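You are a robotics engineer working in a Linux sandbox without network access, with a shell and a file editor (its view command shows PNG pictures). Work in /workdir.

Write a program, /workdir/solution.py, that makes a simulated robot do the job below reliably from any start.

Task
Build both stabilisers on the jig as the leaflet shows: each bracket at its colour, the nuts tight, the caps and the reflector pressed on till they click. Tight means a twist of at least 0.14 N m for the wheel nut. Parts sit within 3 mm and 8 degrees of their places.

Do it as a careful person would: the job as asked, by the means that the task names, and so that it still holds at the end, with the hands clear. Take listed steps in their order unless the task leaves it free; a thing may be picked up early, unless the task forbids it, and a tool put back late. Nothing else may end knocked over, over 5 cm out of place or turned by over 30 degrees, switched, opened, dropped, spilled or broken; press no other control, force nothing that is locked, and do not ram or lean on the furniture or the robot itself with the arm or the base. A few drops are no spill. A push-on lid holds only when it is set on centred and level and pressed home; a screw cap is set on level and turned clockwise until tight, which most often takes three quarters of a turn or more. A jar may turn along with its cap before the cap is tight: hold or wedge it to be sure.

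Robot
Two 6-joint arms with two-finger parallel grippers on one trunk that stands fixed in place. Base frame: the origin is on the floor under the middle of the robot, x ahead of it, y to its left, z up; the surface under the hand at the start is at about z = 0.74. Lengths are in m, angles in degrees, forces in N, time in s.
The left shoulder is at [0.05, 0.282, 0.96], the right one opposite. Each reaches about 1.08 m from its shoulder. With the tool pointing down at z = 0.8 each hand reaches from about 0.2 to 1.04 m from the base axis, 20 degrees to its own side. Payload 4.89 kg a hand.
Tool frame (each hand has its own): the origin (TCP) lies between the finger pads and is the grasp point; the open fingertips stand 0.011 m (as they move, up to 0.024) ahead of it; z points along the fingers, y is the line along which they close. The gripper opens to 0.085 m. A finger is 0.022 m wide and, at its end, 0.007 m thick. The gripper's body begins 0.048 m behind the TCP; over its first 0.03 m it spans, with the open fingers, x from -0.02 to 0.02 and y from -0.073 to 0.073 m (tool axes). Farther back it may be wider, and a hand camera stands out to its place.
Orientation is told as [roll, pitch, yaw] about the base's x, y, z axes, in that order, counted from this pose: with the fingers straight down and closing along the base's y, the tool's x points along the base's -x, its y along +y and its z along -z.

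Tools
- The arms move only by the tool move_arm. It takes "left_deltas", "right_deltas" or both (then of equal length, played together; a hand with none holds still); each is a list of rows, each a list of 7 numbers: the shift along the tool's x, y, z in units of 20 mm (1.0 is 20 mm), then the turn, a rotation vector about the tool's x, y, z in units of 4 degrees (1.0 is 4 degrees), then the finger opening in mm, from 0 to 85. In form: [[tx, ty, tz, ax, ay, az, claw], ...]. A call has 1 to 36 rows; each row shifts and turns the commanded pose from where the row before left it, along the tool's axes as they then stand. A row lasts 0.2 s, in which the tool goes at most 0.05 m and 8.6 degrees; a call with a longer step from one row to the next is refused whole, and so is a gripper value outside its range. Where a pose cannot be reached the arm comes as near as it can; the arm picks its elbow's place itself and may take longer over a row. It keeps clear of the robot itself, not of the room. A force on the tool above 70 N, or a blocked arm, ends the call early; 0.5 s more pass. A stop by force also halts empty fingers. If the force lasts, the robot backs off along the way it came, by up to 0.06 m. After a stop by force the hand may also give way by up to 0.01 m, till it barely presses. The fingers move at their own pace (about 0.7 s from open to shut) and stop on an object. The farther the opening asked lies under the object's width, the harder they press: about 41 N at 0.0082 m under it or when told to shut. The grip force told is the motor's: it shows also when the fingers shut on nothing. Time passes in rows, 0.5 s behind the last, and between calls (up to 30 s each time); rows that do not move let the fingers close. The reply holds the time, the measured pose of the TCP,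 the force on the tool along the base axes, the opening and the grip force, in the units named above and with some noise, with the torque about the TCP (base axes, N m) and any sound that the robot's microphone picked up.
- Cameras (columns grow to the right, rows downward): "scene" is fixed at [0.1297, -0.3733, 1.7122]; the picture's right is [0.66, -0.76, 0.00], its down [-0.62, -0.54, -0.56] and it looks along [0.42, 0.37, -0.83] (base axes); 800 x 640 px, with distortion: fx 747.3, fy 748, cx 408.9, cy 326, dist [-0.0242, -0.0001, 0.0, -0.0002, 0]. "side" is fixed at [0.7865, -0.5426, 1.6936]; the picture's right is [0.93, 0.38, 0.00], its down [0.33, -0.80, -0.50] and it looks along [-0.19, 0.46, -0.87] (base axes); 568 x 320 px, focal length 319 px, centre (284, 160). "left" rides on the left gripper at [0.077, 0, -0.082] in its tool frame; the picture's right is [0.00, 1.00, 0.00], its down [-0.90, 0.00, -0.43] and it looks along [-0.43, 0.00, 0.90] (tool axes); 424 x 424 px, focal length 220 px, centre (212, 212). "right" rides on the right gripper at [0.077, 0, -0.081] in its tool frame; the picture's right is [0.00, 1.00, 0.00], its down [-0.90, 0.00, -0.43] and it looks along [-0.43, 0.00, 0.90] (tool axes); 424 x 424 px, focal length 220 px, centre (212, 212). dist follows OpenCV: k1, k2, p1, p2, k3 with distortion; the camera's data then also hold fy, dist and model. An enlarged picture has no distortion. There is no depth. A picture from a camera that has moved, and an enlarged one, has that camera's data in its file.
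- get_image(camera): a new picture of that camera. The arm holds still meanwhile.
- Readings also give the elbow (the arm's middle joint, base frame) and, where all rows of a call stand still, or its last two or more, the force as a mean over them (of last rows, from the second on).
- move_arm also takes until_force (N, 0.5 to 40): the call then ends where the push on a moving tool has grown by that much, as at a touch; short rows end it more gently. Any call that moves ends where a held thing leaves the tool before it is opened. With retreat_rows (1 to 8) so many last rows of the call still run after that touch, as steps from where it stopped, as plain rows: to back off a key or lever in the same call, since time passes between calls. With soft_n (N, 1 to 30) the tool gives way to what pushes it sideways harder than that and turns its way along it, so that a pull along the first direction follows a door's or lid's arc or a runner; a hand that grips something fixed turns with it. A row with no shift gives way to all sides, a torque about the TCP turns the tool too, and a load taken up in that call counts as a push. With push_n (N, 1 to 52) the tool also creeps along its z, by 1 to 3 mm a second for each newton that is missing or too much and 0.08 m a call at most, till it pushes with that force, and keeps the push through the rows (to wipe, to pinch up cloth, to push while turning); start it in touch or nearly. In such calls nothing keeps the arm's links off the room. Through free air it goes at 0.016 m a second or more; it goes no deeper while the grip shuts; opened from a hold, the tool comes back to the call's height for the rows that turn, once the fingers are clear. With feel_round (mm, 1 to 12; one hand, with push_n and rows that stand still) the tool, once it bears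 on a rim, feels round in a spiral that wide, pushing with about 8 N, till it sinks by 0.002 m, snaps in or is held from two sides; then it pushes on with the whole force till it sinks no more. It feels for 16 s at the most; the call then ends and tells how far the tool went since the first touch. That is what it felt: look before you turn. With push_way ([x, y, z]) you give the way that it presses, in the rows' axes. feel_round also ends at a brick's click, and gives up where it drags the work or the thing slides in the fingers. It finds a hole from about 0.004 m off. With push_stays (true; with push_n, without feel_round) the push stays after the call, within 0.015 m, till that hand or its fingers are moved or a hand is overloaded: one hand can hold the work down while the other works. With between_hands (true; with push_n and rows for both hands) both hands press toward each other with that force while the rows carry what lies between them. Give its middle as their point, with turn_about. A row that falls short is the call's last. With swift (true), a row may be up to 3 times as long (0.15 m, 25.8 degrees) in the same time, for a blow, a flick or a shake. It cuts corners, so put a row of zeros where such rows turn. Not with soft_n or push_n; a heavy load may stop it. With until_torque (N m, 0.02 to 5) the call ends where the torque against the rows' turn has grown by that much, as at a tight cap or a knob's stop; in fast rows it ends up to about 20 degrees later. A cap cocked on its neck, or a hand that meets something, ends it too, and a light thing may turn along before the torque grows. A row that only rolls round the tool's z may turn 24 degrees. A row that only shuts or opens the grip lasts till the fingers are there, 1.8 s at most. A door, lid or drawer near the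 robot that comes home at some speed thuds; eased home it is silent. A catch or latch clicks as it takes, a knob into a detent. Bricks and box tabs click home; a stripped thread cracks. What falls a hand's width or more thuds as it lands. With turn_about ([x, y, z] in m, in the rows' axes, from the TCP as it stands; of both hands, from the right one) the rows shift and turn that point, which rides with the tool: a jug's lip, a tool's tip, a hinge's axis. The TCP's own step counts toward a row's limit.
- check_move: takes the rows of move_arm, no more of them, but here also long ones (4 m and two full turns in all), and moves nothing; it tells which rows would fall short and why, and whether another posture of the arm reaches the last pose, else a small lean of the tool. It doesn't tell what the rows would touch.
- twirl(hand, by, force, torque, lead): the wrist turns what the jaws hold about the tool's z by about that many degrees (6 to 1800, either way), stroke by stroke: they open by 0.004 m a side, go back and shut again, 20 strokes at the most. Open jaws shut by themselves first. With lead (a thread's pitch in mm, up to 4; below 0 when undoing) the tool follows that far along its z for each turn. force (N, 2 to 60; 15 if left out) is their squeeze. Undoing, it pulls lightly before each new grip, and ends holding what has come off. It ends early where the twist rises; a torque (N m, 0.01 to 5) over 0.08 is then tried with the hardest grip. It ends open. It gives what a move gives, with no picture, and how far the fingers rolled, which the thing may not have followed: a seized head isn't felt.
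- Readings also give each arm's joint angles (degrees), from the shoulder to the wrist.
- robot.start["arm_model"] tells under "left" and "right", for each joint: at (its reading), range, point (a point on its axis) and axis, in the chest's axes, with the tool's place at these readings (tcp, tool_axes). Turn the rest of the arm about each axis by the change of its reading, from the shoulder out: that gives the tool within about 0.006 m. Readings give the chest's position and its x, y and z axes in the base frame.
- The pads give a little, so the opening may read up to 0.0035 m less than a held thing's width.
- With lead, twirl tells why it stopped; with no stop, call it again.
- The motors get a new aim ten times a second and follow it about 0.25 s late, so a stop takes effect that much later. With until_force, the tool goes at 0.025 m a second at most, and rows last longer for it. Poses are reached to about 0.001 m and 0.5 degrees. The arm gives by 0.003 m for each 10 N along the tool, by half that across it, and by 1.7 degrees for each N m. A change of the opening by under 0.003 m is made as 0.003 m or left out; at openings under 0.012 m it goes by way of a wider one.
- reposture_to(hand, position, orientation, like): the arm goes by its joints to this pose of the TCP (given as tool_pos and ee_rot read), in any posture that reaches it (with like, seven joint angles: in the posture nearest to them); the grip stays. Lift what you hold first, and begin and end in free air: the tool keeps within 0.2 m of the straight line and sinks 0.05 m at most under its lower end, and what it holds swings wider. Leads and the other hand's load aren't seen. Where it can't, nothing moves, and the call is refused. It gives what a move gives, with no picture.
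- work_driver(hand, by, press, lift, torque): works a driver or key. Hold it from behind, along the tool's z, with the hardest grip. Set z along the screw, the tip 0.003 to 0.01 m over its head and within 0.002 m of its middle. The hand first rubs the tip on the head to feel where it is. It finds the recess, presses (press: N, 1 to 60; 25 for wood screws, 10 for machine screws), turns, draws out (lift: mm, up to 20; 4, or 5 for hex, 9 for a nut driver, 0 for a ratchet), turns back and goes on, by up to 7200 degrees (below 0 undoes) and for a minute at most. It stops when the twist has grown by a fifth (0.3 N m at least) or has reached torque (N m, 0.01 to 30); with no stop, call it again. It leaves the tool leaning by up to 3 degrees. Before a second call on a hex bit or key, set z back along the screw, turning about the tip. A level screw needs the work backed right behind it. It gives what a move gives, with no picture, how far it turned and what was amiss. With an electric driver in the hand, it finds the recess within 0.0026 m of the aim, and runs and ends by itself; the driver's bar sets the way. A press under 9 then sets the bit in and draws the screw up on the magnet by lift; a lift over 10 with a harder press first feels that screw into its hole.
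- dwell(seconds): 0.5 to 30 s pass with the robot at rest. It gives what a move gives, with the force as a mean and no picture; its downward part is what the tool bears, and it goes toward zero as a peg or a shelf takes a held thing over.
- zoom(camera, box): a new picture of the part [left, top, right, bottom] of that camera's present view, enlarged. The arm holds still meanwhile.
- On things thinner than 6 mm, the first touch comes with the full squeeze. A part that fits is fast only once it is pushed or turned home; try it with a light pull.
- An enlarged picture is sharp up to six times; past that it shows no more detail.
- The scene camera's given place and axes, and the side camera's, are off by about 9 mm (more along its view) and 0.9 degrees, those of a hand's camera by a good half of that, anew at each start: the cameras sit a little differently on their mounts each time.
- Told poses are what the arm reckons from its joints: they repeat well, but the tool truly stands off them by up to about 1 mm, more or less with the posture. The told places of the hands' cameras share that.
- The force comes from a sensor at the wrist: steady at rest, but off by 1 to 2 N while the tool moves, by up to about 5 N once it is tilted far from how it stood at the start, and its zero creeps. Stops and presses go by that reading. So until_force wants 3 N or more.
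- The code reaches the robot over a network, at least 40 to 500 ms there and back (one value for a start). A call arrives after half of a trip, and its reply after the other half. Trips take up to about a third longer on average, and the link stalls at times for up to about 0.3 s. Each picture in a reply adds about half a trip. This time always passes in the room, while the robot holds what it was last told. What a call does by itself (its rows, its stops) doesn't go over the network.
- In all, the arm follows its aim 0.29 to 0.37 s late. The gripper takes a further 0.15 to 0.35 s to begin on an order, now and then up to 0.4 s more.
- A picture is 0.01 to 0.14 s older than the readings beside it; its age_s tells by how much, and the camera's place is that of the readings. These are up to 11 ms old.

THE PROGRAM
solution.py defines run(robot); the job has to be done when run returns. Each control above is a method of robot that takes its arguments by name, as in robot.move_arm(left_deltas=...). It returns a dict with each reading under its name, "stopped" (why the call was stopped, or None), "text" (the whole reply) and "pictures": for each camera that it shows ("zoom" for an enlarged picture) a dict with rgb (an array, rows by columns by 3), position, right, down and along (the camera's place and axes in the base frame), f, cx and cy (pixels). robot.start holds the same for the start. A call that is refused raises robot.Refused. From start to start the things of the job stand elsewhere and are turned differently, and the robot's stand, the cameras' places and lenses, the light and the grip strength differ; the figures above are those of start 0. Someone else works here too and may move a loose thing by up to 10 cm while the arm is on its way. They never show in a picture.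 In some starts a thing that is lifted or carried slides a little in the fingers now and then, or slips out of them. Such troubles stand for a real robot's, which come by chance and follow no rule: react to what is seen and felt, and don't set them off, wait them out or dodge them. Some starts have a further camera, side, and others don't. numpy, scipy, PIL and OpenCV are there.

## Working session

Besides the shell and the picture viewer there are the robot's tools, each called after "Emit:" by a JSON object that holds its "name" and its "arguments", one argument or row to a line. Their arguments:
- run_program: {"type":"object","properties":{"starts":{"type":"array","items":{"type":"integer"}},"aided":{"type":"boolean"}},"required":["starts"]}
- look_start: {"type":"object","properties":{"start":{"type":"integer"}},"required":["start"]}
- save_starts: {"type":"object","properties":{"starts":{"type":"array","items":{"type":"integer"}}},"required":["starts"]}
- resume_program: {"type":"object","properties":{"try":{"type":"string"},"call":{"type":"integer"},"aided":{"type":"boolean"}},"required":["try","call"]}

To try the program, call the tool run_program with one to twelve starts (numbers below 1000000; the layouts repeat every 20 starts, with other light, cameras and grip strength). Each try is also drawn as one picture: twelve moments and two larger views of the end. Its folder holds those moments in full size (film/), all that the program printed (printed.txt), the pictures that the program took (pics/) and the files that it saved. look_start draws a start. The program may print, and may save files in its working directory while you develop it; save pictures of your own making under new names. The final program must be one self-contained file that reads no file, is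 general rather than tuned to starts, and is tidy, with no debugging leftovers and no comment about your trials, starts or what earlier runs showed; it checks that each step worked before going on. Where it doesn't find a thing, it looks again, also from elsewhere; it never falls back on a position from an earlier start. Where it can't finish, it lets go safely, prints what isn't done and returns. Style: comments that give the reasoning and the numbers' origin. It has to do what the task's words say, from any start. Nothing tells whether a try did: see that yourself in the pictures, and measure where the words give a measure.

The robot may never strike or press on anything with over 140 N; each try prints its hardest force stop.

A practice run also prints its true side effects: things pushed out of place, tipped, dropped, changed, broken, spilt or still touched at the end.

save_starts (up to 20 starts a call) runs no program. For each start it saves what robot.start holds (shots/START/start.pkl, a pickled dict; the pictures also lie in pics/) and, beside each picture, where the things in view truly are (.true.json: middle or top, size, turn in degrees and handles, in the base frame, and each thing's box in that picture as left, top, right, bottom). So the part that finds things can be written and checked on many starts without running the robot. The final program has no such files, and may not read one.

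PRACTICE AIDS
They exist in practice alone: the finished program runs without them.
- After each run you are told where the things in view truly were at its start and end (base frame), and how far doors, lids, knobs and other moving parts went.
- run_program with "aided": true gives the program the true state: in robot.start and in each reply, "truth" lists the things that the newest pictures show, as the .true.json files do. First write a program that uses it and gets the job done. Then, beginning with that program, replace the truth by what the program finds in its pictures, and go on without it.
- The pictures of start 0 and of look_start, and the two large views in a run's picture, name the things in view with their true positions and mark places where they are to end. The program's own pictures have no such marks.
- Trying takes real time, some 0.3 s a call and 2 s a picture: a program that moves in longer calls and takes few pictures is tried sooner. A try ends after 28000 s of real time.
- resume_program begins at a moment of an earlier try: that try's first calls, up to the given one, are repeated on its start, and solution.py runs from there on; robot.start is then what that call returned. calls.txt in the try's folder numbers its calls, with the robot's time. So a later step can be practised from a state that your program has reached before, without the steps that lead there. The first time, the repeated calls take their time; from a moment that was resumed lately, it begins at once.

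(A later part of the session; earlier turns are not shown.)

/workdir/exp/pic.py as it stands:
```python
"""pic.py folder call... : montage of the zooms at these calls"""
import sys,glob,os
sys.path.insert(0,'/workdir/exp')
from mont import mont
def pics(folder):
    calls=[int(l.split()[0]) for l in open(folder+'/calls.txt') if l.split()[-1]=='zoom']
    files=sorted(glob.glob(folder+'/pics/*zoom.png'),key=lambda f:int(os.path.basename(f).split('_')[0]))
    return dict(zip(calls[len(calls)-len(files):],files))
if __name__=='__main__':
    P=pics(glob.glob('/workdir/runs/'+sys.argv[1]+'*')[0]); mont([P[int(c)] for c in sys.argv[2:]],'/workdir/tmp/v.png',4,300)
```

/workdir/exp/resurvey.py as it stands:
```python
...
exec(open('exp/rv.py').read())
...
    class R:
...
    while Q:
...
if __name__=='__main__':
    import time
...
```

View /workdir/tmp/v.png

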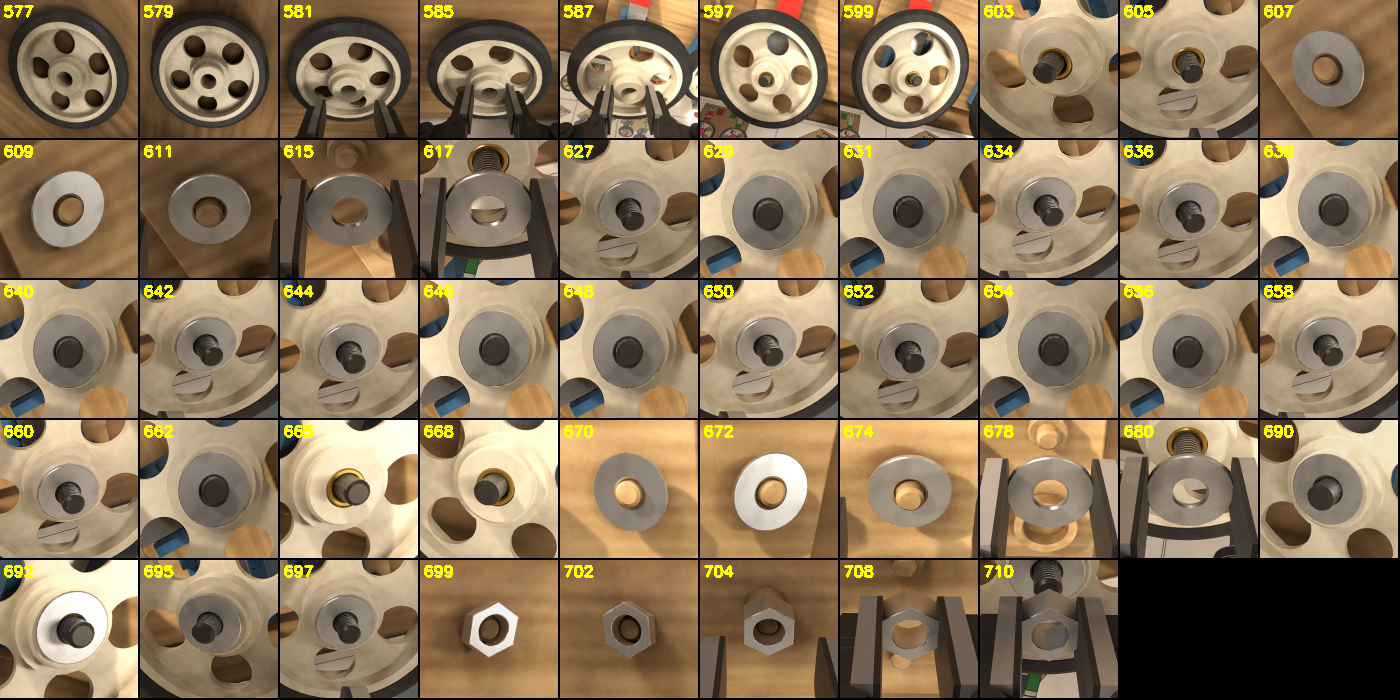

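Emit:
{"name": "run_program", "arguments": {
  "starts": [51,52,53,55,56,57,58,59,64,65]
}}

```text
start 51: the program ran to its end; ended at 1290 s after 680 calls; force stops 0; side effects: none; picture: runs/043_start51/film.png
truly, at the start (base frame, m): wheel bolt middle [0.592, 0.126, 0.785], turned -90.0 degrees; green-banded bracket middle [0.634, 0.004, 0.757], turned -89.0 degrees; thick spacer middle [0.69, 0.09, 0.746], turned 165.0 degrees; wheel washer middle [0.591, 0.226, 0.759], turned -90.0 degrees; brass bush middle [0.672, 0.131, 0.755], turned 147.0 degrees; stabiliser wheel middle [0.884, 0.329, 0.755], turned -29.0 degrees; wheel washer middle [0.54, 0.126, 0.759], turned -90.0 degrees; wheel bolt middle [0.666, -0.25, 0.785], turned -90.0 degrees; red-banded bracket middle [0.718, -0.182, 0.761], turned -102.0 degrees; thick spacer middle [0.741, -0.476, 0.746], turned -112.0 degrees; wheel washer middle [0.666, -0.35, 0.759], turned -90.0 degrees; brass bush middle [0.836, -0.199, 0.755], turned 45.0 degrees; stabiliser wheel middle [0.87, -0.399, 0.755], turned 101.0 degrees; wheel washer middle [0.614, -0.25, 0.759], turned -90.0 degrees; wheel nut middle [0.539, 0.176, 0.763], turned -90.0 degrees; hub cap middle [0.539, 0.226, 0.764], turned -90.0 degrees
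truly, at the end (base frame, m): wheel bolt middle [0.795, 0.015, 0.824], turned -94.0 degrees; green-banded bracket middle [0.724, 0.014, 0.778], turned -89.0 degrees; thick spacer middle [0.795, 0.015, 0.806], turned 173.0 degrees; wheel washer middle [0.795, 0.015, 0.813], turned -105.0 degrees; brass bush middle [0.795, 0.016, 0.829], turned 142.0 degrees; stabiliser wheel middle [0.795, 0.016, 0.829], turned -46.0 degrees; wheel washer middle [0.795, 0.015, 0.846], turned -96.0 degrees; wheel bolt middle [0.796, -0.135, 0.824], turned -95.0 degrees; red-banded bracket middle [0.725, -0.136, 0.778], turned -90.0 degrees; thick spacer middle [0.796, -0.135, 0.806], turned -75.0 degrees; wheel washer middle [0.796, -0.135, 0.813], turned -75.0 degrees; brass bush middle [0.796, -0.135, 0.829], turned 46.0 degrees; stabiliser wheel middle [0.796, -0.136, 0.829], turned 129.0 degrees; wheel washer middle [0.796, -0.135, 0.846], turned -75.0 degrees; wheel nut middle [0.795, 0.015, 0.852], turned -124.0 degrees; hub cap middle [0.795, 0.016, 0.85], turned -102.0 degrees
Both stabilisers are built.

start 52: the program ran to its end; ended at 1643 s after 749 calls; force stops 0; side effects: none; picture: runs/043_start52/film.png
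truly, at the start (base frame, m): wheel bolt middle [0.643, 0.232, 0.785], turned -56.0 degrees; green-banded bracket middle [0.774, 0.358, 0.77], turned 161.0 degrees; thick spacer middle [0.635, 0.118, 0.746], turned -33.0 degrees; wheel washer middle [0.587, 0.315, 0.759], turned -56.0 degrees; brass bush middle [0.64, 0.275, 0.765], turned 45.0 degrees; stabiliser wheel middle [0.953, 0.429, 0.755], turned -78.0 degrees; wheel washer middle [0.6, 0.203, 0.759], turned -56.0 degrees; wheel bolt middle [0.609, 0.002, 0.785], turned -88.0 degrees; red-banded bracket middle [0.713, -0.163, 0.77], turned 3.0 degrees; thick spacer middle [0.565, -0.288, 0.746], turned -137.0 degrees; wheel washer middle [0.612, -0.098, 0.759], turned -88.0 degrees; brass bush middle [0.66, -0.054, 0.748], turned -179.0 degrees; stabiliser wheel middle [0.871, -0.266, 0.755], turned -156.0 degrees; wheel washer middle [0.557, 0.0, 0.759], turned -88.0 degrees; wheel nut middle [0.572, 0.244, 0.763], turned -56.0 degrees; hub cap middle [0.521, 0.289, 0.764], turned 40.0 degrees
truly, at the end (base frame, m): wheel bolt middle [0.845, 0.165, 0.824], turned -35.0 degrees; green-banded bracket middle [0.774, 0.164, 0.778], turned -90.0 degrees; thick spacer middle [0.844, 0.165, 0.806], turned -29.0 degrees; wheel washer middle [0.844, 0.165, 0.813], turned -75.0 degrees; brass bush middle [0.844, 0.165, 0.829], turned 22.0 degrees; stabiliser wheel middle [0.845, 0.164, 0.829], turned -97.0 degrees; wheel washer middle [0.844, 0.165, 0.846], turned -62.0 degrees; wheel bolt middle [0.844, 0.015, 0.824], turned -95.0 degrees; red-banded bracket middle [0.774, 0.014, 0.778], turned -89.0 degrees; thick spacer middle [0.845, 0.015, 0.806], turned 147.0 degrees; wheel washer middle [0.844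, 0.015, 0.813], turned -90.0 degrees; brass bush middle [0.844, 0.015, 0.829], turned 12.0 degrees; stabiliser wheel middle [0.844, 0.015, 0.829], turned -138.0 degrees; wheel washer middle [0.844, 0.015, 0.846], turned -116.0 degrees; wheel nut middle [0.845, 0.165, 0.852], turned -4.0 degrees; hub cap middle [0.845, 0.164, 0.85], turned 25.0 degrees
Setback: the spacer slipped out of the fingers.
Setback: no way to take the bush as it lies.
Both stabilisers are built.

start 53: the program ran to its end; ended at 1701 s after 986 calls; force stops 0; side effects: none; picture: runs/043_start53/film.png
truly, at the start (base frame, m): wheel bolt middle [0.444, 0.035, 0.785], turned -92.0 degrees; green-banded bracket middle [0.619, 0.198, 0.77], turned -162.0 degrees; thick spacer middle [0.571, -0.119, 0.754], turned -135.0 degrees; wheel washer middle [0.446, 0.135, 0.759], turned -92.0 degrees; brass bush middle [0.598, 0.358, 0.755], turned 60.0 degrees; stabiliser wheel middle [0.783, 0.249, 0.755], turned -61.0 degrees; wheel washer middle [0.392, 0.037, 0.759], turned -92.0 degrees; wheel bolt middle [0.566, -0.25, 0.785], turned -90.0 degrees; red-banded bracket middle [0.629, -0.195, 0.754], turned -91.0 degrees; thick spacer middle [0.643, -0.093, 0.754], turned 30.0 degrees; wheel washer middle [0.566, -0.35, 0.759], turned -90.0 degrees; brass bush middle [0.74, -0.21, 0.755], turned 144.0 degrees; stabiliser wheel middle [0.803, -0.406, 0.755], turned 161.0 degrees; wheel washer middle [0.514, -0.25, 0.759], turned -90.0 degrees; wheel nut middle [0.393, 0.087, 0.763], turned -92.0 degrees; hub cap middle [0.368, 0.227, 0.759], turned -19.0 degrees
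truly, at the end (base frame, m): wheel bolt middle [0.695, 0.015, 0.824], turned -95.0 degrees; green-banded bracket middle [0.625, 0.014, 0.778], turned -90.0 degrees; thick spacer middle [0.695, 0.015, 0.806], turned -120.0 degrees; wheel washer middle [0.695, 0.015, 0.813], turned -101.0 degrees; brass bush middle [0.695, 0.016, 0.829], turned 49.0 degrees; stabiliser wheel middle [0.696, 0.015, 0.829], turned -95.0 degrees; wheel washer middle [0.695, 0.016, 0.846], turned -91.0 degrees; wheel bolt middle [0.694, -0.135, 0.824], turned -94.0 degrees; red-banded bracket middle [0.624, -0.136, 0.778], turned -89.0 degrees; thick spacer middle [0.695, -0.135, 0.806], turned 114.0 degrees; wheel washer middle [0.694, -0.135, 0.813], turned -75.0 degrees; brass bush middle [0.695, -0.135, 0.829], turned 147.0 degrees; stabiliser wheel middle [0.694, -0.135, 0.829], turned 179.0 degrees; wheel washer middle [0.695, -0.135, 0.846], turned -153.0 degrees; wheel nut middle [0.695, 0.015, 0.852], turned -124.0 degrees; hub cap middle [0.696, 0.015, 0.85], turned -93.0 degrees
Setback: the cap slipped out of the fingers.
Setback: the cap has slid in the fingers.
Setback: the cap won't go on.
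Setback: the cap has slid in the fingers.
Setback: the cap has slid in the fingers.
Setback: the cap has slid in the fingers.
Setback: the cap has slid in the fingers.
Setback: the cap has slid in the fingers.
Setback: the cap has slid in the fingers.
Setback: the cap has slid in the fingers.
Setback: the cap has slid in the fingers.
Setback: the cap has slid in the fingers.
Not done: right cap, right reflector.

start 55: the program ran to its end; ended at 1456 s after 693 calls; force stops 0; side effects: none; picture: runs/043_start55/film.png
truly, at the start (base frame, m): wheel bolt middle [0.716, 0.08, 0.785], turned -90.0 degrees; green-banded bracket middle [0.749, 0.026, 0.754], turned -88.0 degrees; thick spacer middle [0.849, 0.127, 0.746], turned -8.0 degrees; wheel washer middle [0.716, 0.18, 0.759], turned -90.0 degrees; brass bush middle [0.648, -0.021, 0.755], turned 62.0 degrees; stabiliser wheel middle [0.998, 0.238, 0.755], turned -175.0 degrees; wheel washer middle [0.664, 0.08, 0.759], turned -90.0 degrees; wheel bolt middle [0.642, -0.236, 0.785], turned -81.0 degrees; red-banded bracket middle [0.801, -0.336, 0.77], turned -10.0 degrees; thick spacer middle [0.727, -0.46, 0.746], turned 15.0 degrees; wheel washer middle [0.658, -0.334, 0.759], turned -81.0 degrees; brass bush middle [0.545, -0.289, 0.747], turned -80.0 degrees; stabiliser wheel middle [0.939, -0.484, 0.755], turned 65.0 degrees; wheel washer middle [0.591, -0.244, 0.759], turned -81.0 degrees; wheel nut middle [0.664, 0.13, 0.763], turned -90.0 degrees; hub cap middle [0.466, 0.05, 0.754], turned 132.0 degrees
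truly, at the end (base frame, m): wheel bolt middle [0.844, -0.035, 0.824], turned -93.0 degrees; green-banded bracket middle [0.774, -0.036, 0.778], turned -88.0 degrees; thick spacer middle [0.844, -0.035, 0.806], turned -6.0 degrees; wheel washer middle [0.844, -0.034, 0.813], turned -104.0 degrees; brass bush middle [0.844, -0.034, 0.829], turned 61.0 degrees; stabiliser wheel middle [0.845, -0.034, 0.829], turned 167.0 degrees; wheel washer middle [0.844, -0.034, 0.846], turned -107.0 degrees; wheel bolt middle [0.845, -0.185, 0.824], turned -94.0 degrees; red-banded bracket middle [0.774, -0.186, 0.778], turned -88.0 degrees; thick spacer middle [0.845, -0.185, 0.806], turned 29.0 degrees; wheel washer middle [0.845, -0.185, 0.813], turned -75.0 degrees; brass bush middle [0.845, -0.185, 0.829], turned 13.0 degrees; stabiliser wheel middle [0.845, -0.185, 0.829], turned 73.0 degrees; wheel washer middle [0.845, -0.185, 0.846], turned -91.0 degrees; wheel nut middle [0.844, -0.035, 0.852], turned -153.0 degrees; hub cap middle [0.845, -0.034, 0.85], turned 104.0 degrees
Both stabilisers are built.

start 56: the program ran to its end; ended at 2141 s after 1478 calls; force stops 0; side effects: none; picture: runs/043_start56/film.png
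truly, at the start (base frame, m): wheel bolt middle [0.666, 0.13, 0.785], turned -90.0 degrees; green-banded bracket middle [0.78, 0.164, 0.77], turned 174.0 degrees; thick spacer middle [0.582, 0.038, 0.746], turned 24.0 degrees; wheel washer middle [0.666, 0.23, 0.759], turned -90.0 degrees; brass bush middle [0.668, 0.025, 0.763], turned 31.0 degrees; stabiliser wheel middle [0.943, 0.312, 0.755], turned 103.0 degrees; wheel washer middle [0.614, 0.13, 0.759], turned -90.0 degrees; wheel bolt middle [0.522, -0.111, 0.785], turned -54.0 degrees; red-banded bracket middle [0.713, -0.33, 0.77], turned -2.0 degrees; thick spacer middle [0.581, -0.308, 0.75], turned -170.0 degrees; wheel washer middle [0.581, -0.192, 0.759], turned -54.0 degrees; brass bush middle [0.782, -0.08, 0.763], turned -82.0 degrees; stabiliser wheel middle [0.861, -0.346, 0.755], turned -37.0 degrees; wheel washer middle [0.48, -0.142, 0.759], turned -54.0 degrees; wheel nut middle [0.614, 0.18, 0.763], turned -90.0 degrees; hub cap middle [0.542, 0.245, 0.754], turned -124.0 degrees
truly, at the end (base frame, m): wheel bolt middle [0.794, 0.015, 0.824], turned -155.0 degrees; green-banded bracket middle [0.724, 0.015, 0.778], turned -90.0 degrees; thick spacer middle [0.794, 0.015, 0.806], turned 16.0 degrees; wheel washer middle [0.795, 0.015, 0.813], turned -105.0 degrees; brass bush middle [0.795, -0.135, 0.829], turned -11.0 degrees; stabiliser wheel middle [0.794, 0.015, 0.829], turned 81.0 degrees; wheel washer middle [0.795, 0.015, 0.846], turned -91.0 degrees; wheel bolt middle [0.795, -0.135, 0.824], turned -94.0 degrees; red-banded bracket middle [0.725, -0.136, 0.778], turned -89.0 degrees; thick spacer middle [0.796, -0.134, 0.806], turned -108.0 degrees; wheel washer middle [0.795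, -0.135, 0.846], turned -116.0 degrees; brass bush middle [0.794, 0.015, 0.829], turned -56.0 degrees; stabiliser wheel middle [0.795, -0.135, 0.829], turned -17.0 degrees; wheel washer middle [0.795, -0.135, 0.813], turned -60.0 degrees; wheel nut middle [0.794, 0.015, 0.852], turned -134.0 degrees; hub cap middle [0.794, 0.015, 0.85], turned -139.0 degrees
Setback: the bolt slipped out of the fingers.
Setback: the spacer is no longer where it was.
Setback: the spacer is no longer where it was.
Setback: the spacer is no longer where it was.
Setback: the spacer is no longer where it was.
Setback: the spacer is no longer where it was.
Both stabilisers are built.

start 57: the program ran to its end; ended at 1489 s after 745 calls; force stops 0; side effects: none; picture: runs/043_start57/film.png
truly, at the start (base frame, m): wheel bolt middle [0.62, 0.179, 0.785], turned -86.0 degrees; green-banded bracket middle [0.687, 0.214, 0.77], turned 178.0 degrees; thick spacer middle [0.489, 0.162, 0.746], turned 175.0 degrees; wheel washer middle [0.613, 0.279, 0.759], turned -86.0 degrees; brass bush middle [0.414, 0.048, 0.755], turned -105.0 degrees; stabiliser wheel middle [0.814, 0.262, 0.755], turned -76.0 degrees; wheel washer middle [0.568, 0.176, 0.759], turned -86.0 degrees; wheel bolt middle [0.523, -0.073, 0.785], turned -94.0 degrees; red-banded bracket middle [0.69, -0.29, 0.77], turned 25.0 degrees; thick spacer middle [0.693, 0.008, 0.754], turned 42.0 degrees; wheel washer middle [0.516, -0.172, 0.759], turned -94.0 degrees; brass bush middle [0.723, -0.036, 0.763], turned -138.0 degrees; stabiliser wheel middle [0.889, -0.358, 0.755], turned -128.0 degrees; wheel washer middle [0.471, -0.069, 0.759], turned -94.0 degrees; wheel nut middle [0.565,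 0.226, 0.763], turned -86.0 degrees; hub cap middle [0.535, 0.28, 0.764], turned -7.0 degrees
truly, at the end (base frame, m): wheel bolt middle [0.746, 0.065, 0.824], turned -94.0 degrees; green-banded bracket middle [0.675, 0.064, 0.778], turned -89.0 degrees; thick spacer middle [0.746, 0.065, 0.806], turned 174.0 degrees; wheel washer middle [0.746, 0.065, 0.813], turned -104.0 degrees; brass bush middle [0.746, 0.065, 0.829], turned -91.0 degrees; stabiliser wheel middle [0.747, 0.064, 0.829], turned -89.0 degrees; wheel washer middle [0.746, 0.065, 0.846], turned -95.0 degrees; wheel bolt middle [0.745, -0.085, 0.824], turned -94.0 degrees; red-banded bracket middle [0.675, -0.086, 0.778], turned -89.0 degrees; thick spacer middle [0.746, -0.085, 0.806], turned 18.0 degrees; wheel washer middle [0.746, -0.085, 0.813], turned -90.0 degrees; brass bush middle [0.746, -0.085, 0.829], turned 153.0 degrees; stabiliser wheel middle [0.746, -0.084, 0.829], turned -102.0 degrees; wheel washer middle [0.745, -0.085, 0.846], turned -106.0 degrees; wheel nut middle [0.746, 0.065, 0.852], turned -125.0 degrees; hub cap middle [0.747, 0.064, 0.85], turned -26.0 degrees
Setback: the spacer has slid in the fingers.
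Setback: the cap slipped out of the fingers.
Both stabilisers are built.

start 58: the program ran to its end; ended at 1551 s after 781 calls; force stops 0; side effects: none; picture: runs/043_start58/film.png
truly, at the start (base frame, m): wheel bolt middle [0.599, 0.208, 0.785], turned -84.0 degrees; green-banded bracket middle [0.572, 0.038, 0.756], turned -35.0 degrees; thick spacer middle [0.68, 0.041, 0.754], turned 88.0 degrees; wheel washer middle [0.588, 0.307, 0.759], turned -84.0 degrees; brass bush middle [0.541, 0.354, 0.765], turned 146.0 degrees; stabiliser wheel middle [0.873, 0.37, 0.755], turned -46.0 degrees; wheel washer middle [0.547, 0.202, 0.759], turned -84.0 degrees; wheel bolt middle [0.608, -0.231, 0.785], turned -95.0 degrees; red-banded bracket middle [0.704, -0.263, 0.77], turned 15.0 degrees; thick spacer middle [0.465, -0.085, 0.746], turned -174.0 degrees; wheel washer middle [0.599, -0.331, 0.759], turned -95.0 degrees; brass bush middle [0.711, -0.027, 0.763], turned 69.0 degrees; stabiliser wheel middle [0.87, -0.39, 0.755], turned 155.0 degrees; wheel washer middle [0.556, -0.227, 0.759], turned -95.0 degrees; wheel nut middle [0.541, 0.252, 0.763], turned -84.0 degrees; hub cap middle [0.536, 0.302, 0.764], turned -84.0 degrees
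truly, at the end (base frame, m): wheel bolt middle [0.744, 0.065, 0.824], turned -95.0 degrees; green-banded bracket middle [0.674, 0.064, 0.778], turned -89.0 degrees; thick spacer middle [0.744, 0.065, 0.806], turned 102.0 degrees; wheel washer middle [0.744, 0.065, 0.813], turned -106.0 degrees; brass bush middle [0.744, 0.065, 0.829], turned 146.0 degrees; stabiliser wheel middle [0.744, 0.066, 0.829], turned -63.0 degrees; wheel washer middle [0.744, 0.065, 0.846], turned -92.0 degrees; wheel bolt middle [0.744, -0.085, 0.824], turned -94.0 degrees; red-banded bracket middle [0.674, -0.086, 0.778], turned -89.0 degrees; thick spacer middle [0.745, -0.085, 0.806], turned -179.0 degrees; wheel washer middle [0.744, -0.085, 0.813], turned -75.0 degrees; brass bush middle [0.744, -0.085, 0.829], turned 19.0 degrees; stabiliser wheel middle [0.744, -0.085, 0.829], turned 170.0 degrees; wheel washer middle [0.744, -0.084, 0.846], turned -93.0 degrees; wheel nut middle [0.744, 0.065, 0.852], turned -125.0 degrees; hub cap middle [0.744, 0.066, 0.85], turned -102.0 degrees
Setback: the bush slipped out of the fingers.
Setback: the wheel slipped out of the fingers.
Both stabilisers are built.

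start 59: the program ran to its end; ended at 1500 s after 727 calls; force stops 0; side effects: none; picture: runs/043_start59/film.png
truly, at the start (base frame, m): wheel bolt middle [0.602, 0.307, 0.785], turned -89.0 degrees; green-banded bracket middle [0.685, 0.361, 0.77], turned 168.0 degrees; thick spacer middle [0.537, 0.189, 0.746], turned -131.0 degrees; wheel washer middle [0.6, 0.407, 0.759], turned -89.0 degrees; brass bush middle [0.498, 0.127, 0.755], turned 150.0 degrees; stabiliser wheel middle [0.842, 0.449, 0.755], turned 70.0 degrees; wheel washer middle [0.55, 0.306, 0.759], turned -89.0 degrees; wheel bolt middle [0.463, -0.063, 0.785], turned -58.0 degrees; red-banded bracket middle [0.683, -0.131, 0.77], turned 15.0 degrees; thick spacer middle [0.76, -0.132, 0.746], turned 146.0 degrees; wheel washer middle [0.515, -0.149, 0.759], turned -58.0 degrees; brass bush middle [0.535, 0.135, 0.755], turned -33.0 degrees; stabiliser wheel middle [0.804, -0.318, 0.755], turned 88.0 degrees; wheel washer middle [0.418, -0.091, 0.759], turned -58.0 degrees; wheel nut middle [0.549, 0.356, 0.763], turned -89.0 degrees; hub cap middle [0.505, 0.454, 0.759], turned 67.0 degrees
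truly, at the end (base frame, m): wheel bolt middle [0.746, 0.165, 0.824], turned -96.0 degrees; green-banded bracket middle [0.675, 0.166, 0.778], turned -90.0 degrees; thick spacer middle [0.746, 0.165, 0.806], turned -134.0 degrees; wheel washer middle [0.746, 0.166, 0.813], turned -121.0 degrees; brass bush middle [0.745, 0.016, 0.829], turned 126.0 degrees; stabiliser wheel middle [0.746, 0.165, 0.829], turned 35.0 degrees; wheel washer middle [0.746, 0.165, 0.846], turned -108.0 degrees; wheel bolt middle [0.745, 0.015, 0.824], turned -94.0 degrees; red-banded bracket middle [0.675, 0.014, 0.778], turned -89.0 degrees; thick spacer middle [0.746, 0.016, 0.806], turned 155.0 degrees; wheel washer middle [0.745, 0.015, 0.813], turned -45.0 degrees; brass bush middle [0.745, 0.165, 0.829], turned -41.0 degrees; stabiliser wheel middle [0.746, 0.016, 0.829], turned 117.0 degrees; wheel washer middle [0.745, 0.015, 0.846], turned -61.0 degrees; wheel nut middle [0.746, 0.165, 0.852], turned -131.0 degrees; hub cap middle [0.746, 0.165, 0.85], turned 10.0 degrees
Setback: the reflector is no longer where it was.
Both stabilisers are built.

start 64: the program ran to its end; ended at 1327 s after 682 calls; force stops 0; side effects: none; picture: runs/043_start64/film.png
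truly, at the start (base frame, m): wheel bolt middle [0.542, 0.248, 0.785], turned -82.0 degrees; green-banded bracket middle [0.679, 0.284, 0.77], turned -175.0 degrees; thick spacer middle [0.784, 0.244, 0.746], turned -12.0 degrees; wheel washer middle [0.529, 0.347, 0.759], turned -82.0 degrees; brass bush middle [0.509, 0.116, 0.755], turned 49.0 degrees; stabiliser wheel middle [0.839, 0.385, 0.755], turned 14.0 degrees; wheel washer middle [0.491, 0.241, 0.759], turned -82.0 degrees; wheel bolt middle [0.611, -0.126, 0.785], turned -97.0 degrees; red-banded bracket middle [0.689, -0.174, 0.77], turned 3.0 degrees; thick spacer middle [0.521, -0.054, 0.746], turned 139.0 degrees; wheel washer middle [0.599, -0.225, 0.759], turned -97.0 degrees; brass bush middle [0.736, -0.314, 0.755], turned -35.0 degrees; stabiliser wheel middle [0.85, -0.3, 0.755], turned -48.0 degrees; wheel washer middle [0.56, -0.119, 0.759], turned -97.0 degrees; wheel nut middle [0.484, 0.291, 0.763], turned -82.0 degrees; hub cap middle [0.581, 0.455, 0.754], turned -99.0 degrees
truly, at the end (base frame, m): wheel bolt middle [0.744, 0.115, 0.824], turned -94.0 degrees; green-banded bracket middle [0.674, 0.114, 0.778], turned -89.0 degrees; thick spacer middle [0.745, 0.115, 0.806], turned -29.0 degrees; wheel washer middle [0.744, 0.115, 0.813], turned -104.0 degrees; brass bush middle [0.744, 0.115, 0.829], turned 56.0 degrees; stabiliser wheel middle [0.745, 0.115, 0.829], turned -10.0 degrees; wheel washer middle [0.744, 0.115, 0.846], turned -90.0 degrees; wheel bolt middle [0.745, -0.035, 0.824], turned -94.0 degrees; red-banded bracket middle [0.674, -0.036, 0.778], turned -89.0 degrees; thick spacer middle [0.745, -0.034, 0.806], turned 124.0 degrees; brass bush middle [0.745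, -0.034, 0.829], turned -30.0 degrees; stabiliser wheel middle [0.745, -0.034, 0.829], turned -32.0 degrees; wheel washer middle [0.745, -0.035, 0.846], turned -107.0 degrees; wheel nut middle [0.744, 0.115, 0.852], turned -128.0 degrees; hub cap middle [0.745, 0.115, 0.85], turned -134.0 degrees; wheel nut middle [0.745, -0.035, 0.852], turned -94.0 degrees
Both stabilisers are built.

start 65: the program ran to its end; ended at 1509 s after 744 calls; force stops 1, the hardest at 79 N; side effects: none; picture: runs/043_start65/film.png
truly, at the start (base frame, m): wheel bolt middle [0.674, 0.132, 0.785], turned -81.0 degrees; green-banded bracket middle [0.829, 0.321, 0.77], turned -165.0 degrees; thick spacer middle [0.859, 0.195, 0.746], turned -94.0 degrees; wheel washer middle [0.658, 0.231, 0.759], turned -81.0 degrees; brass bush middle [0.891, 0.084, 0.763], turned 38.0 degrees; stabiliser wheel middle [1.035, 0.408, 0.755], turned 131.0 degrees; wheel washer middle [0.622, 0.124, 0.759], turned -81.0 degrees; wheel bolt middle [0.779, -0.168, 0.785], turned -92.0 degrees; red-banded bracket middle [0.856, -0.231, 0.77], turned -3.0 degrees; thick spacer middle [0.851, -0.41, 0.746], turned 123.0 degrees; wheel washer middle [0.775, -0.268, 0.759], turned -92.0 degrees; brass bush middle [0.771, -0.406, 0.755], turned 81.0 degrees; stabiliser wheel middle [1.028, -0.298, 0.755], turned 63.0 degrees; wheel washer middle [0.727, -0.166, 0.759], turned -92.0 degrees; wheel nut middle [0.615, 0.174, 0.763], turned -81.0 degrees; hub cap middle [0.605, 0.308, 0.761], turned -160.0 degrees
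truly, at the end (base frame, m): wheel bolt middle [0.895, 0.115, 0.824], turned -95.0 degrees; green-banded bracket middle [0.823, 0.114, 0.778], turned -89.0 degrees; thick spacer middle [0.895, 0.115, 0.806], turned -93.0 degrees; wheel washer middle [0.895, 0.115, 0.813], turned -90.0 degrees; brass bush middle [0.894, -0.035, 0.829], turned -47.0 degrees; stabiliser wheel middle [0.895, 0.116, 0.829], turned 116.0 degrees; wheel washer middle [0.895, 0.115, 0.846], turned -75.0 degrees; wheel bolt middle [0.894, -0.035, 0.824], turned -95.0 degrees; red-banded bracket middle [0.823, -0.035, 0.778], turned -90.0 degrees; thick spacer middle [0.894, -0.035, 0.806], turned 141.0 degrees; wheel washer middle [0.894, -0.035, 0.813], turned -77.0 degrees; brass bush middle [0.894, 0.116, 0.829], turned 122.0 degrees; stabiliser wheel middle [0.893, -0.035, 0.829], turned 75.0 degrees; wheel washer middle [0.894, -0.034, 0.846], turned -98.0 degrees; wheel nut middle [0.895, 0.115, 0.852], turned -125.0 degrees; hub cap middle [0.895, 0.116, 0.85], turned 103.0 degrees
Setback: the bush is no longer where it was.
Setback: no way to take the bush as it lies.
Both stabilisers are built.
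```

```bash
cd /workdir && cp solution.py tmp/solution_v042.py
cat > exp/strip.py <<'E'
"""strip.py FOLDER from to [size]: the program's pictures in a range of numbers -> tmp/v.png"""
import glob,cv2,numpy as np,sys
p=sorted(glob.glob(f'/workdir/runs/{sys.argv[1]}/pics/*.png'),key=lambda f:int(f.split('/')[-1].split('_')[0]))
n=[int(f.split('/')[-1].split('_')[0]) for f in p]; S=int(sys.argv[4]) if len(sys.argv)>4 else 140; W=1400//S
ims=[]
for i in [i for i in range(len(p)) if int(sys.argv[2])<=n[i]<=int(sys.argv[3])][:W*(1120//S)]:
    im=cv2.imread(p[i]); k=(S-2)/max(im.shape[:2]); im=cv2.resize(im,None,fx=k,fy=k,interpolation=cv2.INTER_AREA)
    t=np.zeros((S,S,3),np.uint8); t[:im.shape[0],:im.shape[1]]=im; cv2.putText(t,f'{n[i]}',(3,16),0,.5,(0,255,255),2); ims.append(t)
ims+=[0*ims[0]]*(-len(ims)%W)
cv2.imwrite('/workdir/tmp/v.png',np.vstack([np.hstack(ims[i:i+W]) for i in range(0,len(ims),W)]))
E
ls runs/043_start53/pics | sort -n | tail -3; grep twirl runs/043_start53/calls.txt | tail -2; python3 exp/strip.py 043_start53 670 900
```

```text
1042_zoom.png
1044_zoom.json
1044_zoom.png
592 1175.5 s twirl
593 1188.7 s twirl
```

View /workdir/tmp/v.png

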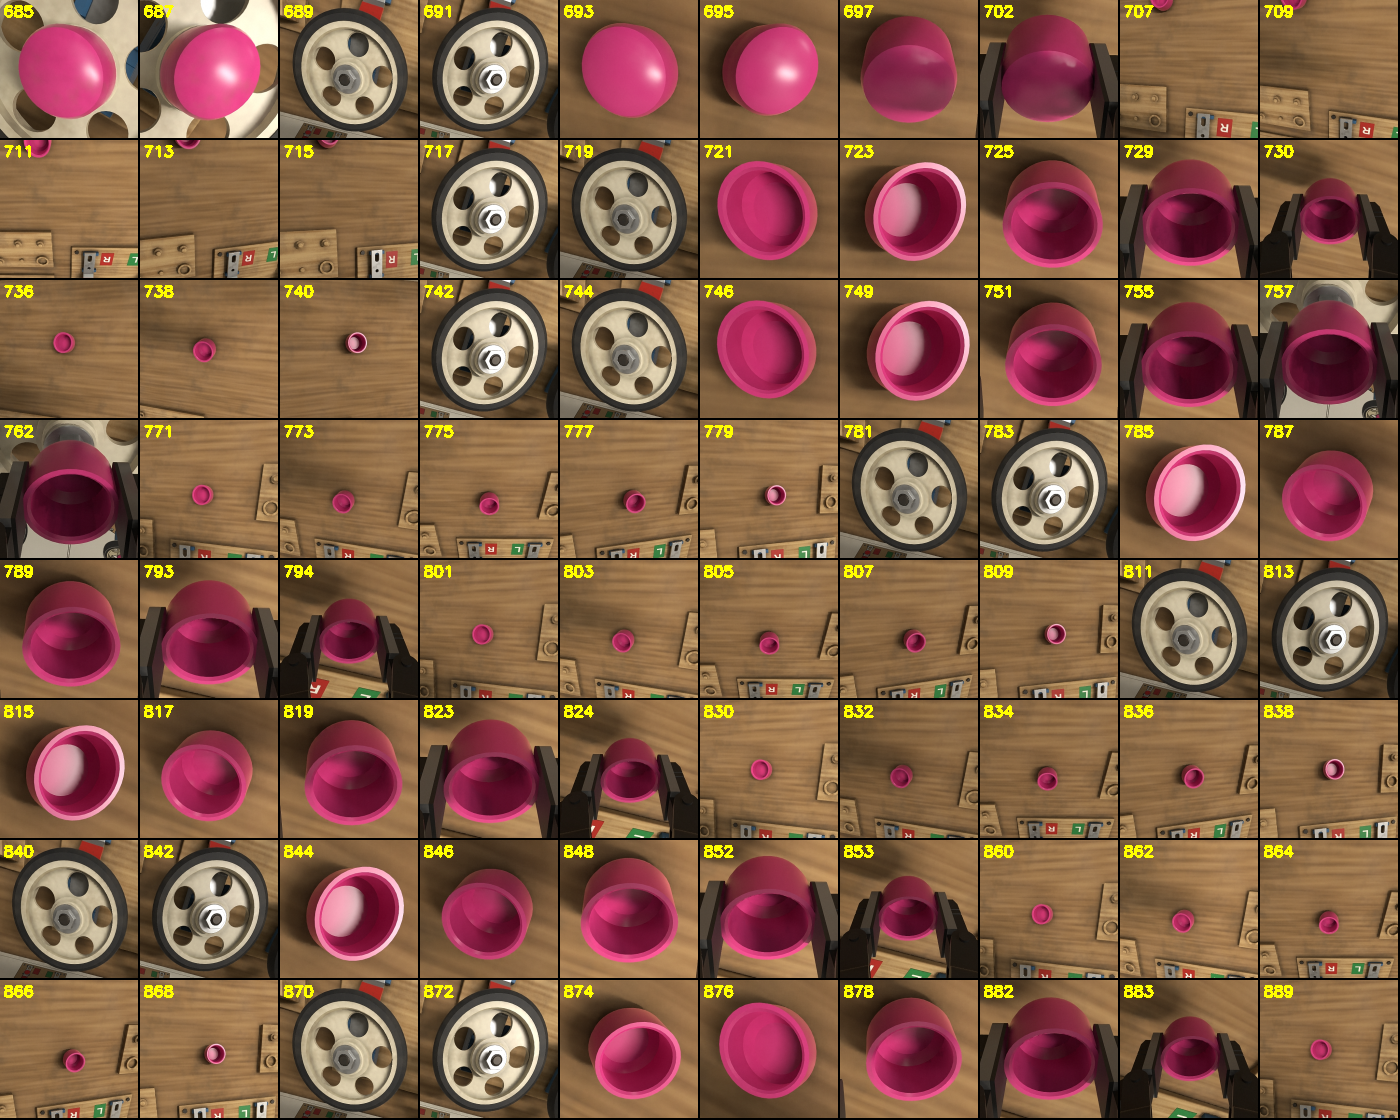

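```bash
cd /workdir && cat src/c_shapes.py | sed -n 1,192p; cat exp/resurvey.py exp/rv.py
```

```text
# ------------------------------------------------------------------------------------ the things on the bench
# All sizes were measured in enlarged pictures from several sides.  A part's z axis points up when it
# is mounted, and its origin lies on that axis in its lowest face unless said otherwise.

TABLE = 740.0
BOLT_LENGTH, BOLT_HEAD, SHANK = 70.0, 6.4, 5.0
STATION_Y = 75.0  # the two pockets lie this far to either side of the jig's origin
BLOCK_TOP, POCKET_FLOOR = 55.0, 48.4  # over the table
PLATE, STEP_DOWN = 4.0, 40.0  # thickness of a bracket, and how much lower its foot lies
REFLECTOR_X = -110.0  # the small hole in the red bracket's foot


def ring_shape(bore, radius, height, colour):
    edges = [circle(r, z) for r in (bore, radius) for z in (0, height)]
    return Shape([Tube(bore, radius, 0, height, colour=colour)], edges, [(radius, 0.5, height - 0.5)] if height > 5 else [])


def hex_corners(z):
    return [17 / np.sqrt(3) * way(a) + z * Z for a in range(0, 360, 60)]


def hex_edges(z0, z1):
    return [outline(hex_corners(z0), 1.5), outline(hex_corners(z1), 1.5), *map(line, hex_corners(z0), hex_corners(z1))]


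def bolt_shape():
    """Three crossed boxes make the head, with its corners on the x axis."""
    head = [Box((-4.9, 4.9), (-8.5, 8.5), (0, BOLT_HEAD), flat_pose(0, 0, 0, a)) for a in (0, 60, 120)]
    tip = BOLT_LENGTH - 1.4  # the chamfer begins here
    solids = [*head, Tube(0, 8.5, 0, BOLT_HEAD, colour="dark"), Tube(0, 4.9, 0, tip, colour="dark"), Tube(0, 3.6, 0, BOLT_LENGTH)]
    return Shape(solids, [*hex_edges(0, BOLT_HEAD), circle(4.85, tip)], [(4.85, BOLT_HEAD + 1, tip - 1)])


def nut_shape():
    walls = [Box((-4.9, 4.9), (5.4, 8.5), (0, 10), flat_pose(0, 0, 0, a)) for a in range(0, 360, 60)]
    return Shape([Tube(5.4, 8.5, 0, 10, colour="light"), *walls], [*hex_edges(0, 10), *(circle(5.5, z, count=30) for z in (0, 10))])


def wheel_shape():
    solids = [Tube(7.8, 16, 0, 30, colour="light"), Tube(7.8, 20, 0, 22, colour="light"), Tube(20, 46, 8, 14),
              Tube(45.7, 51, 0, 21, colour="light"), Tube(51, 57, 0, 21, colour="dark"), Tube(51, 62.3, 4, 16.6, colour="dark")]
    edges = [circle(7.8, 30), circle(16, 30, count=60), circle(7.8, 0), circle(20, 0, count=60)]
    for face, tread in ((21, 16.6), (0, 4)):
        edges += [circle(51, face, count=120), circle(45.7, face, count=60), circle(62.2, tread, count=90)]
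    return Shape(solids, edges, [(16, 23, 29)])


def cap_shape():
    solids = [Tube(16, 19.5, 0, 21, colour="pink"), Tube(0, 18, 20, 24.5, colour="pink"), Tube(0, 10, 24, 27, colour="pink")]
    return Shape(solids, [circle(18.05, 24.5, count=60), circle(19.45, 0, count=60), circle(16.1, 0, count=60)], [(19.5, 1, 21)])


def reflector_shape():
    """Origin under the disc, where the stem begins."""
    return Shape([Tube(0, 15.9, 0, 4.8, colour="dark"), Tube(0, 14.9, 4, 8.9, colour="red"), Tube(0, 3.6, -7, 0, colour="dark")],
                 [circle(15.9, 0.2, count=50), circle(14.95, 5, count=50), circle(14.85, 8.9, count=50), circle(3.5, -6.9, count=12)],
                 [(16, 0.5, 4.5), (15, 5.5, 8.5), (3.6, -6, -1)])


SLOPE = pose((-90.6, 0, PLATE - STEP_DOWN), rot(Y, -45))  # on the bracket's upper face, x up the slope


def bracket_shape(colour):
    """Origin under the bolt hole; the foot lies towards -x."""
    top, foot, across, band = PLATE, PLATE - STEP_DOWN, (-13, 13), (10.2, 46.8)
    solids = [Box((-50.6, 16), across, (0, top), colour="light"), Box((-158, -90.6), across, (foot - PLATE, foot), colour="light")]
    solids += [Box(x, across, (-PLATE, 0), SLOPE, c) for x, c in (((0, band[0]), "light"), (band, colour), ((band[1], 56.6), "light"))]
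    side = [(16, top), (-50.6, top), (-90.6, foot), (-158, foot)]
    under = [(16, 0), (-48.9, 0), (-88.9, foot - PLATE), (-158, foot - PLATE)]
    edges = [outline([(x, 13, z) for x, z in face] + [(x, -13, z) for x, z in face[::-1]], 3) for face in (side, under)]
    for down in (0, PLATE):
        edges += [circle(5.55, top - down, count=30), circle(5, foot - down, (-147, 0), 12, (90, 270)),
                  circle(5, foot - down, (-136.2, 0), 12, (-90, 90))]
        edges += [line(apply(SLOPE, (x, -13, -down)), apply(SLOPE, (x, 13, -down)), 1.5) for x in band]
        edges += [circle(4, foot - down, (REFLECTOR_X, 0), 20)] if colour == "red" else []
    return Shape(solids, edges)


def surround(x, y, colour):
    """Strips of the table around a rectangle."""
    (x0, x1), (y0, y1) = sorted(x), sorted(y)
    strips = [((x0 - 16, x0), y), ((x1, x1 + 16), y), (x, (y0 - 16, y0)), (x, (y1, y1 + 16))]
    return [Box(*strip, (-1, 0), colour=colour) for strip in strips]


def stand_shape():
    """The wooden rest of a bracket; origin on the table under the bolt hole of a bracket that lies on it."""
    block = Box((-41, -7), (-9, 9), (8, 48), colour="pale")
    x, y = (-162, -2), (-20, 20)
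    return Shape([Box(x, y, (0, 8), colour="pale"), block], [rectangle(x, y, 8, 3), *block.wires()], backdrop=surround(x, y, "table"))


def jig_shape():
    """Origin on the table midway between the pockets, x away from the rails."""
    solids, edges = [Box((-165, 28), (-119, 119), (0, 8), colour="pale")], [rectangle((-165, 28), (-119, 119), 8, 6)]
    blue = functools.partial(Box, colour="blue")
    for side, label in ((1, "green"), (-1, "red")):
        y, top = side * STATION_Y, BLOCK_TOP
        width = (y - 21, y + 21)
        solids += [blue((-40, 22), width, (8, POCKET_FLOOR)), blue((-40, -10.6), width, (8, top)), blue((10.6, 22), width, (8, top)),
                   Box((-150, -110), (19 * side, 49 * side), (7, 8.1), colour=label)]
        edges += [rectangle((-40, 22), width, top), rectangle((-40, 22), width, 8), rectangle((-150, -110), (19 * side, 49 * side), 8)]
        edges += [line((x, y - 8.8, top), (x, y + 8.8, top), 1) for x in (-10.6, 10.6)]
        for s in (1, -1):
            solids += [Box((-10.6, 10.6), (y + 8.8 * s, y + 21 * s), (8, top - 1.5)),
                       blue((-10.6, 10.6), (y + 10.3 * s, y + 21 * s), (8, top)),
                       Box((-40, -20), (y + 13.5 * s, y + 21 * s), (top, top + 4)),
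                       blue((-40, -20), (y + 15.6 * s, y + 21 * s), (top, top + 6))]
            edges += [rectangle((-40, -20), (y + 15.6 * s, y + 21 * s), top + 6), line((-10, y + 10.3 * s, top), (10, y + 10.3 * s, top))]
            edges += [line((x, y + 21 * s, 8), (x, y + 21 * s, top)) for x in (-40, 22)]
        for x in (-151, -95.5):  # the rails under the bracket's foot
            solids.append(blue((x - 4, x + 4), (y - 18.5, y + 18.5), (8, 15)))
            edges.append(rectangle((x - 4, x + 4), (y - 18.5, y + 18.5), 13))
        solids += [Tube(0, 6, 8, 12, (x, 109 * side), "dark") for x in (-153, 16)]  # screw heads
    return Shape(solids, edges)


BOARD_PLACES = {"bolt": [(0, 0, 10)], "washer": [(100, 0, 18), (0, 52, 18)], "nut": [(50, 52, 18)]}


def board_shape(side):
    """Origin on the table under the bolt's socket; x runs outwards, and y is mirrored on the right."""
    x, y = (-23, 174), (-25 * side, 77 * side)
    pegs = [Tube(10.5, 14.5, 10, 16), Tube(0, 4, 10, 16, (50, 0)), Tube(0, 4, 10, 16, (150, 0))]
    for px, py, top in BOARD_PLACES["washer"] + BOARD_PLACES["nut"]:
        pegs += [Tube(0, 7.5, 10, top, (px, py * side)), Tube(0, 4, top, 24, (px, py * side))]
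    if side < 0:
        pegs.append(Tube(4.2, 8.5, 10, 16, (150, -52)))  # a socket for the reflector's stem
    edges = [circle(r, peg.z1, peg.at[:2], round(3 * r)) for peg in pegs for r in (peg.bore, peg.radius) if r]
    solids = [Box(x, y, (0, 10), colour="pale"), Tube(0, 10.5, 9, 10.1, colour="dark"), *pegs]
    return Shape(solids, [rectangle(x, y, 10, 3), *edges], backdrop=surround(x, y, "table"))


def leaflet_shape():
    """An A3 sheet that leans back from a foot plate; origin in the middle of its lower edge."""
    lean, width = pose(R=rot(Y, 27)), (-210, 210)
    solids = [Box((0, 4), width, (0, 60), lean, "light"), Box((0, 4), width, (60, 297), lean), Box((2, 190), width, (0, 3)),
              Box((100, 190), (-150, 150), (0, 160))]
    edges = [line((0, -210, 0.5), (0, 210, 0.5), 5), *(line((0, y, 0), apply(lean, (0, y, 80)), 3) for y in width)]
    return Shape(solids, edges, backdrop=surround((0, 190), width, "wood"))


SHAPES = {
    "bolt": bolt_shape(), "nut": nut_shape(), "wheel": wheel_shape(), "cap": cap_shape(), "reflector": reflector_shape(),
    "washer": ring_shape(5.9, 14, 2, "light"), "spacer": ring_shape(6, 9.9, 12, "dark"), "bush": ring_shape(5.4, 7.45, 31, "brass"),
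    "green bracket": bracket_shape("green"), "red bracket": bracket_shape("red"), "stand": stand_shape(),
    "jig": jig_shape(), "board": board_shape(1), "mirrored board": board_shape(-1), "leaflet": leaflet_shape(),
}
SHAPES["bolt head"] = Shape(SHAPES["bolt"].solids, [outline(hex_corners(BOLT_HEAD), 0.4)])


# ------------------------------------------------------------------------------------ the gripper

PAD_HALF, PAD_LENGTH, PAD_THICK = 11.0, 37.5, 7.7
PAD_BEVEL = 2.3  # the end of a pad slopes away over this length, and rides over what it meets there

# What the hand's camera sees of the wide open pads: the dark inner face's outline, and the light flank.
PAD_EDGES = np.vstack([line(vec(*a) * (1, s, 1), vec(*b) * (1, s, 1), step) for s in (1, -1) for a, b, step in [
    ((-11, 42.5, -24), (-11, 42.5, 4), 1), ((-5, 42.5, 11), (5, 42.5, 11), 0.5), ((11, 43.95, -24), (11, 43.95, 4), 1),
    ((11, 50.45, -24), (11, 50.45, 4), 1), ((11, 44.6, -26.4), (11, 49.6, -26.4), 0.3)]])
SHAPES["pads"] = Shape([Box((-9, 9), (45 * s, 48 * s), (-24, 8)) for s in (1, -1)], [PAD_EDGES])


def fingertip(opening):
    """How far the fingertips stand ahead of the TCP: the links are 57.5 long, 37 out and 44 ahead when open."""
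    return 11 - 44 + np.sqrt(57.5 ** 2 - (37 - (85.4 - opening) / 2) ** 2)


def link(a, b, half_width, half_thick):
    """A box between two points (y, z) of the plane in which the fingers close."""
    a, b = vec(0, *a), vec(0, *b)
    return Box((-half_width, half_width), (-half_thick, half_thick), (-half_thick, np.linalg.norm(b - a) + half_thick),
               pose(a, aligning(Z, b - a)))


@functools.lru_cache(None)
def gripper_shape(opening, whole=True):
    """Pads, their backing, the links and the palm; the whole also has the wrist, a plug and the camera."""
    tip, y = fingertip(opening), opening / 2
    swing = np.arctan2(37, 44) - np.arctan2(y - 5.7, tip + 33)
    knuckle = (30.6 + 31.8 * np.cos(swing - 0.13), -83.5 + 31.8 * np.sin(swing - 0.13))
    solids = [Box((-PAD_HALF, PAD_HALF), (s * y, s * (y + PAD_THICK)), (tip - PAD_LENGTH, tip)) for s in (1, -1)]
    solids += [Box((-7.5, 7.5), (s * (y + PAD_THICK), s * (y + 13)), (tip - PAD_LENGTH, tip - 6.5)) for s in (1, -1)]
    for s in (1, -1):
        solids += [link((s * (y + 7.5), tip - 44.5), (s * (y + 25.5), tip - 51), 13.5, 6.5),
                   link((s * (y + 7.5), tip - 44.5), (s * 13.2, -77.5), 19.5, 6),
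                   link((s * (y + 25.5), tip - 51), (s * knuckle[0], knuckle[1]), 13.5, 6.5)]
    solids += [Box((-16, 16), (-30, 30), (-70, -48)), Box((-20, 20), (-40, 40), (-100, -62))]
    if whole:
        solids += [Tube(0, 39, -240, -95), Box((-56, -30), (-14, 14), (-128, -86)), Box((30, 100), (-14, 14), (-128, -82))]
    return Shape(solids)
import resource,tracemalloc
exec(open('exp/rv.py').read())
rss('import')
def survey_of(run):
    job=state(run,0); P=pics(run); calls=sorted(c for c in P if c<=104); Q=[loadpic(P[c]) for c in calls]
    pads=[]; V=[]
    class R:
        def zoom(s,**k): return {'pictures':{'zoom':Q.pop(0)}}
    arms=list(job.arms.values())
    for a in arms:
        a.robot=R(); a.T=View.of(Q[0]).told@inv(a.mount); a.opening=85; pads.append(a.find_pads())
    while Q:
        a=arms[0] if Q[0]['position'][1]>job.arms[1].T[1,3]*0 and len(V)<6 else arms[1]; V.append(a.panorama())
    rss('pictures')
    for a in arms: a.wood=commonest_tint([v for v in V if v.arm is a])
    calibrate(arms,pads,V); rss('calibrated')
    return job,V
if __name__=='__main__':
    import time
    job,V=survey_of(sys.argv[1]); t=time.time()
    f=Search.find
    def g(s,k,c):
        r=f(s,k,c); rss(k+' %.0fs'%(time.time()-t)); return r
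    Search.find=g
    print(job.take_stock(V)); rss('stock'); print(sorted(round(b.score,2) for b in job.bench.loose))
"""helpers to look back into a run: job=state(run,cp); v=view(run,call,arm)"""
exec(open("/workdir/exp/dev.py").read())
import pickle,functools
from pic import pics as _pics
_text=open('/workdir/exp/wrap.py').read()
exec(_text[_text.index('def _d(b)'):_text.index('def _hook(')]); exec(_text[_text.index('def _B(b)'):_text.index('def _state')])
def folder(run): return glob.glob('/workdir/runs/'+run)[0]
def cps(run): return sorted(int(f.split('_')[-1][:-4]) for f in glob.glob(folder(run)+'/cp_*.pkl'))
class _R:
    Refused=Exception
def state(run,n):
    f=folder(run); n=max(c for c in cps(run) if c<=n); st=pickle.load(open('%s/cp_%d.pkl'%(f,n),'rb')); r=_R(); r.start=pickle.load(open(f+'/start.pkl','rb')); job=Job(r)
    b=job.bench; b.jig=_U(st['jig']); b.built={s:[_U(x) for x in l] for s,l in st['built'].items()}
    for g in _G: setattr(b,g,[_U(x) for x in st[g]])
    for s,a in job.arms.items(): vars(a).update(st['arms'][s]); a.part=_U(a.part)
    vars(job).update(st['extra']); vars(b).update(st['bextra'])
    return job
@functools.lru_cache(None)
def pics(run): return _pics(folder(run))
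def view(run,call,arm,opening=None):
    v=View.of(loadpic(pics(run)[call])); v.T=v.told@arm.correction; v.arm=arm; v.tool=v.told@inv(arm.mount)
    if opening is not None: v.screens=[Body('gripper',v.tool,gripper_shape(round(opening),whole=False))]
    return v
```

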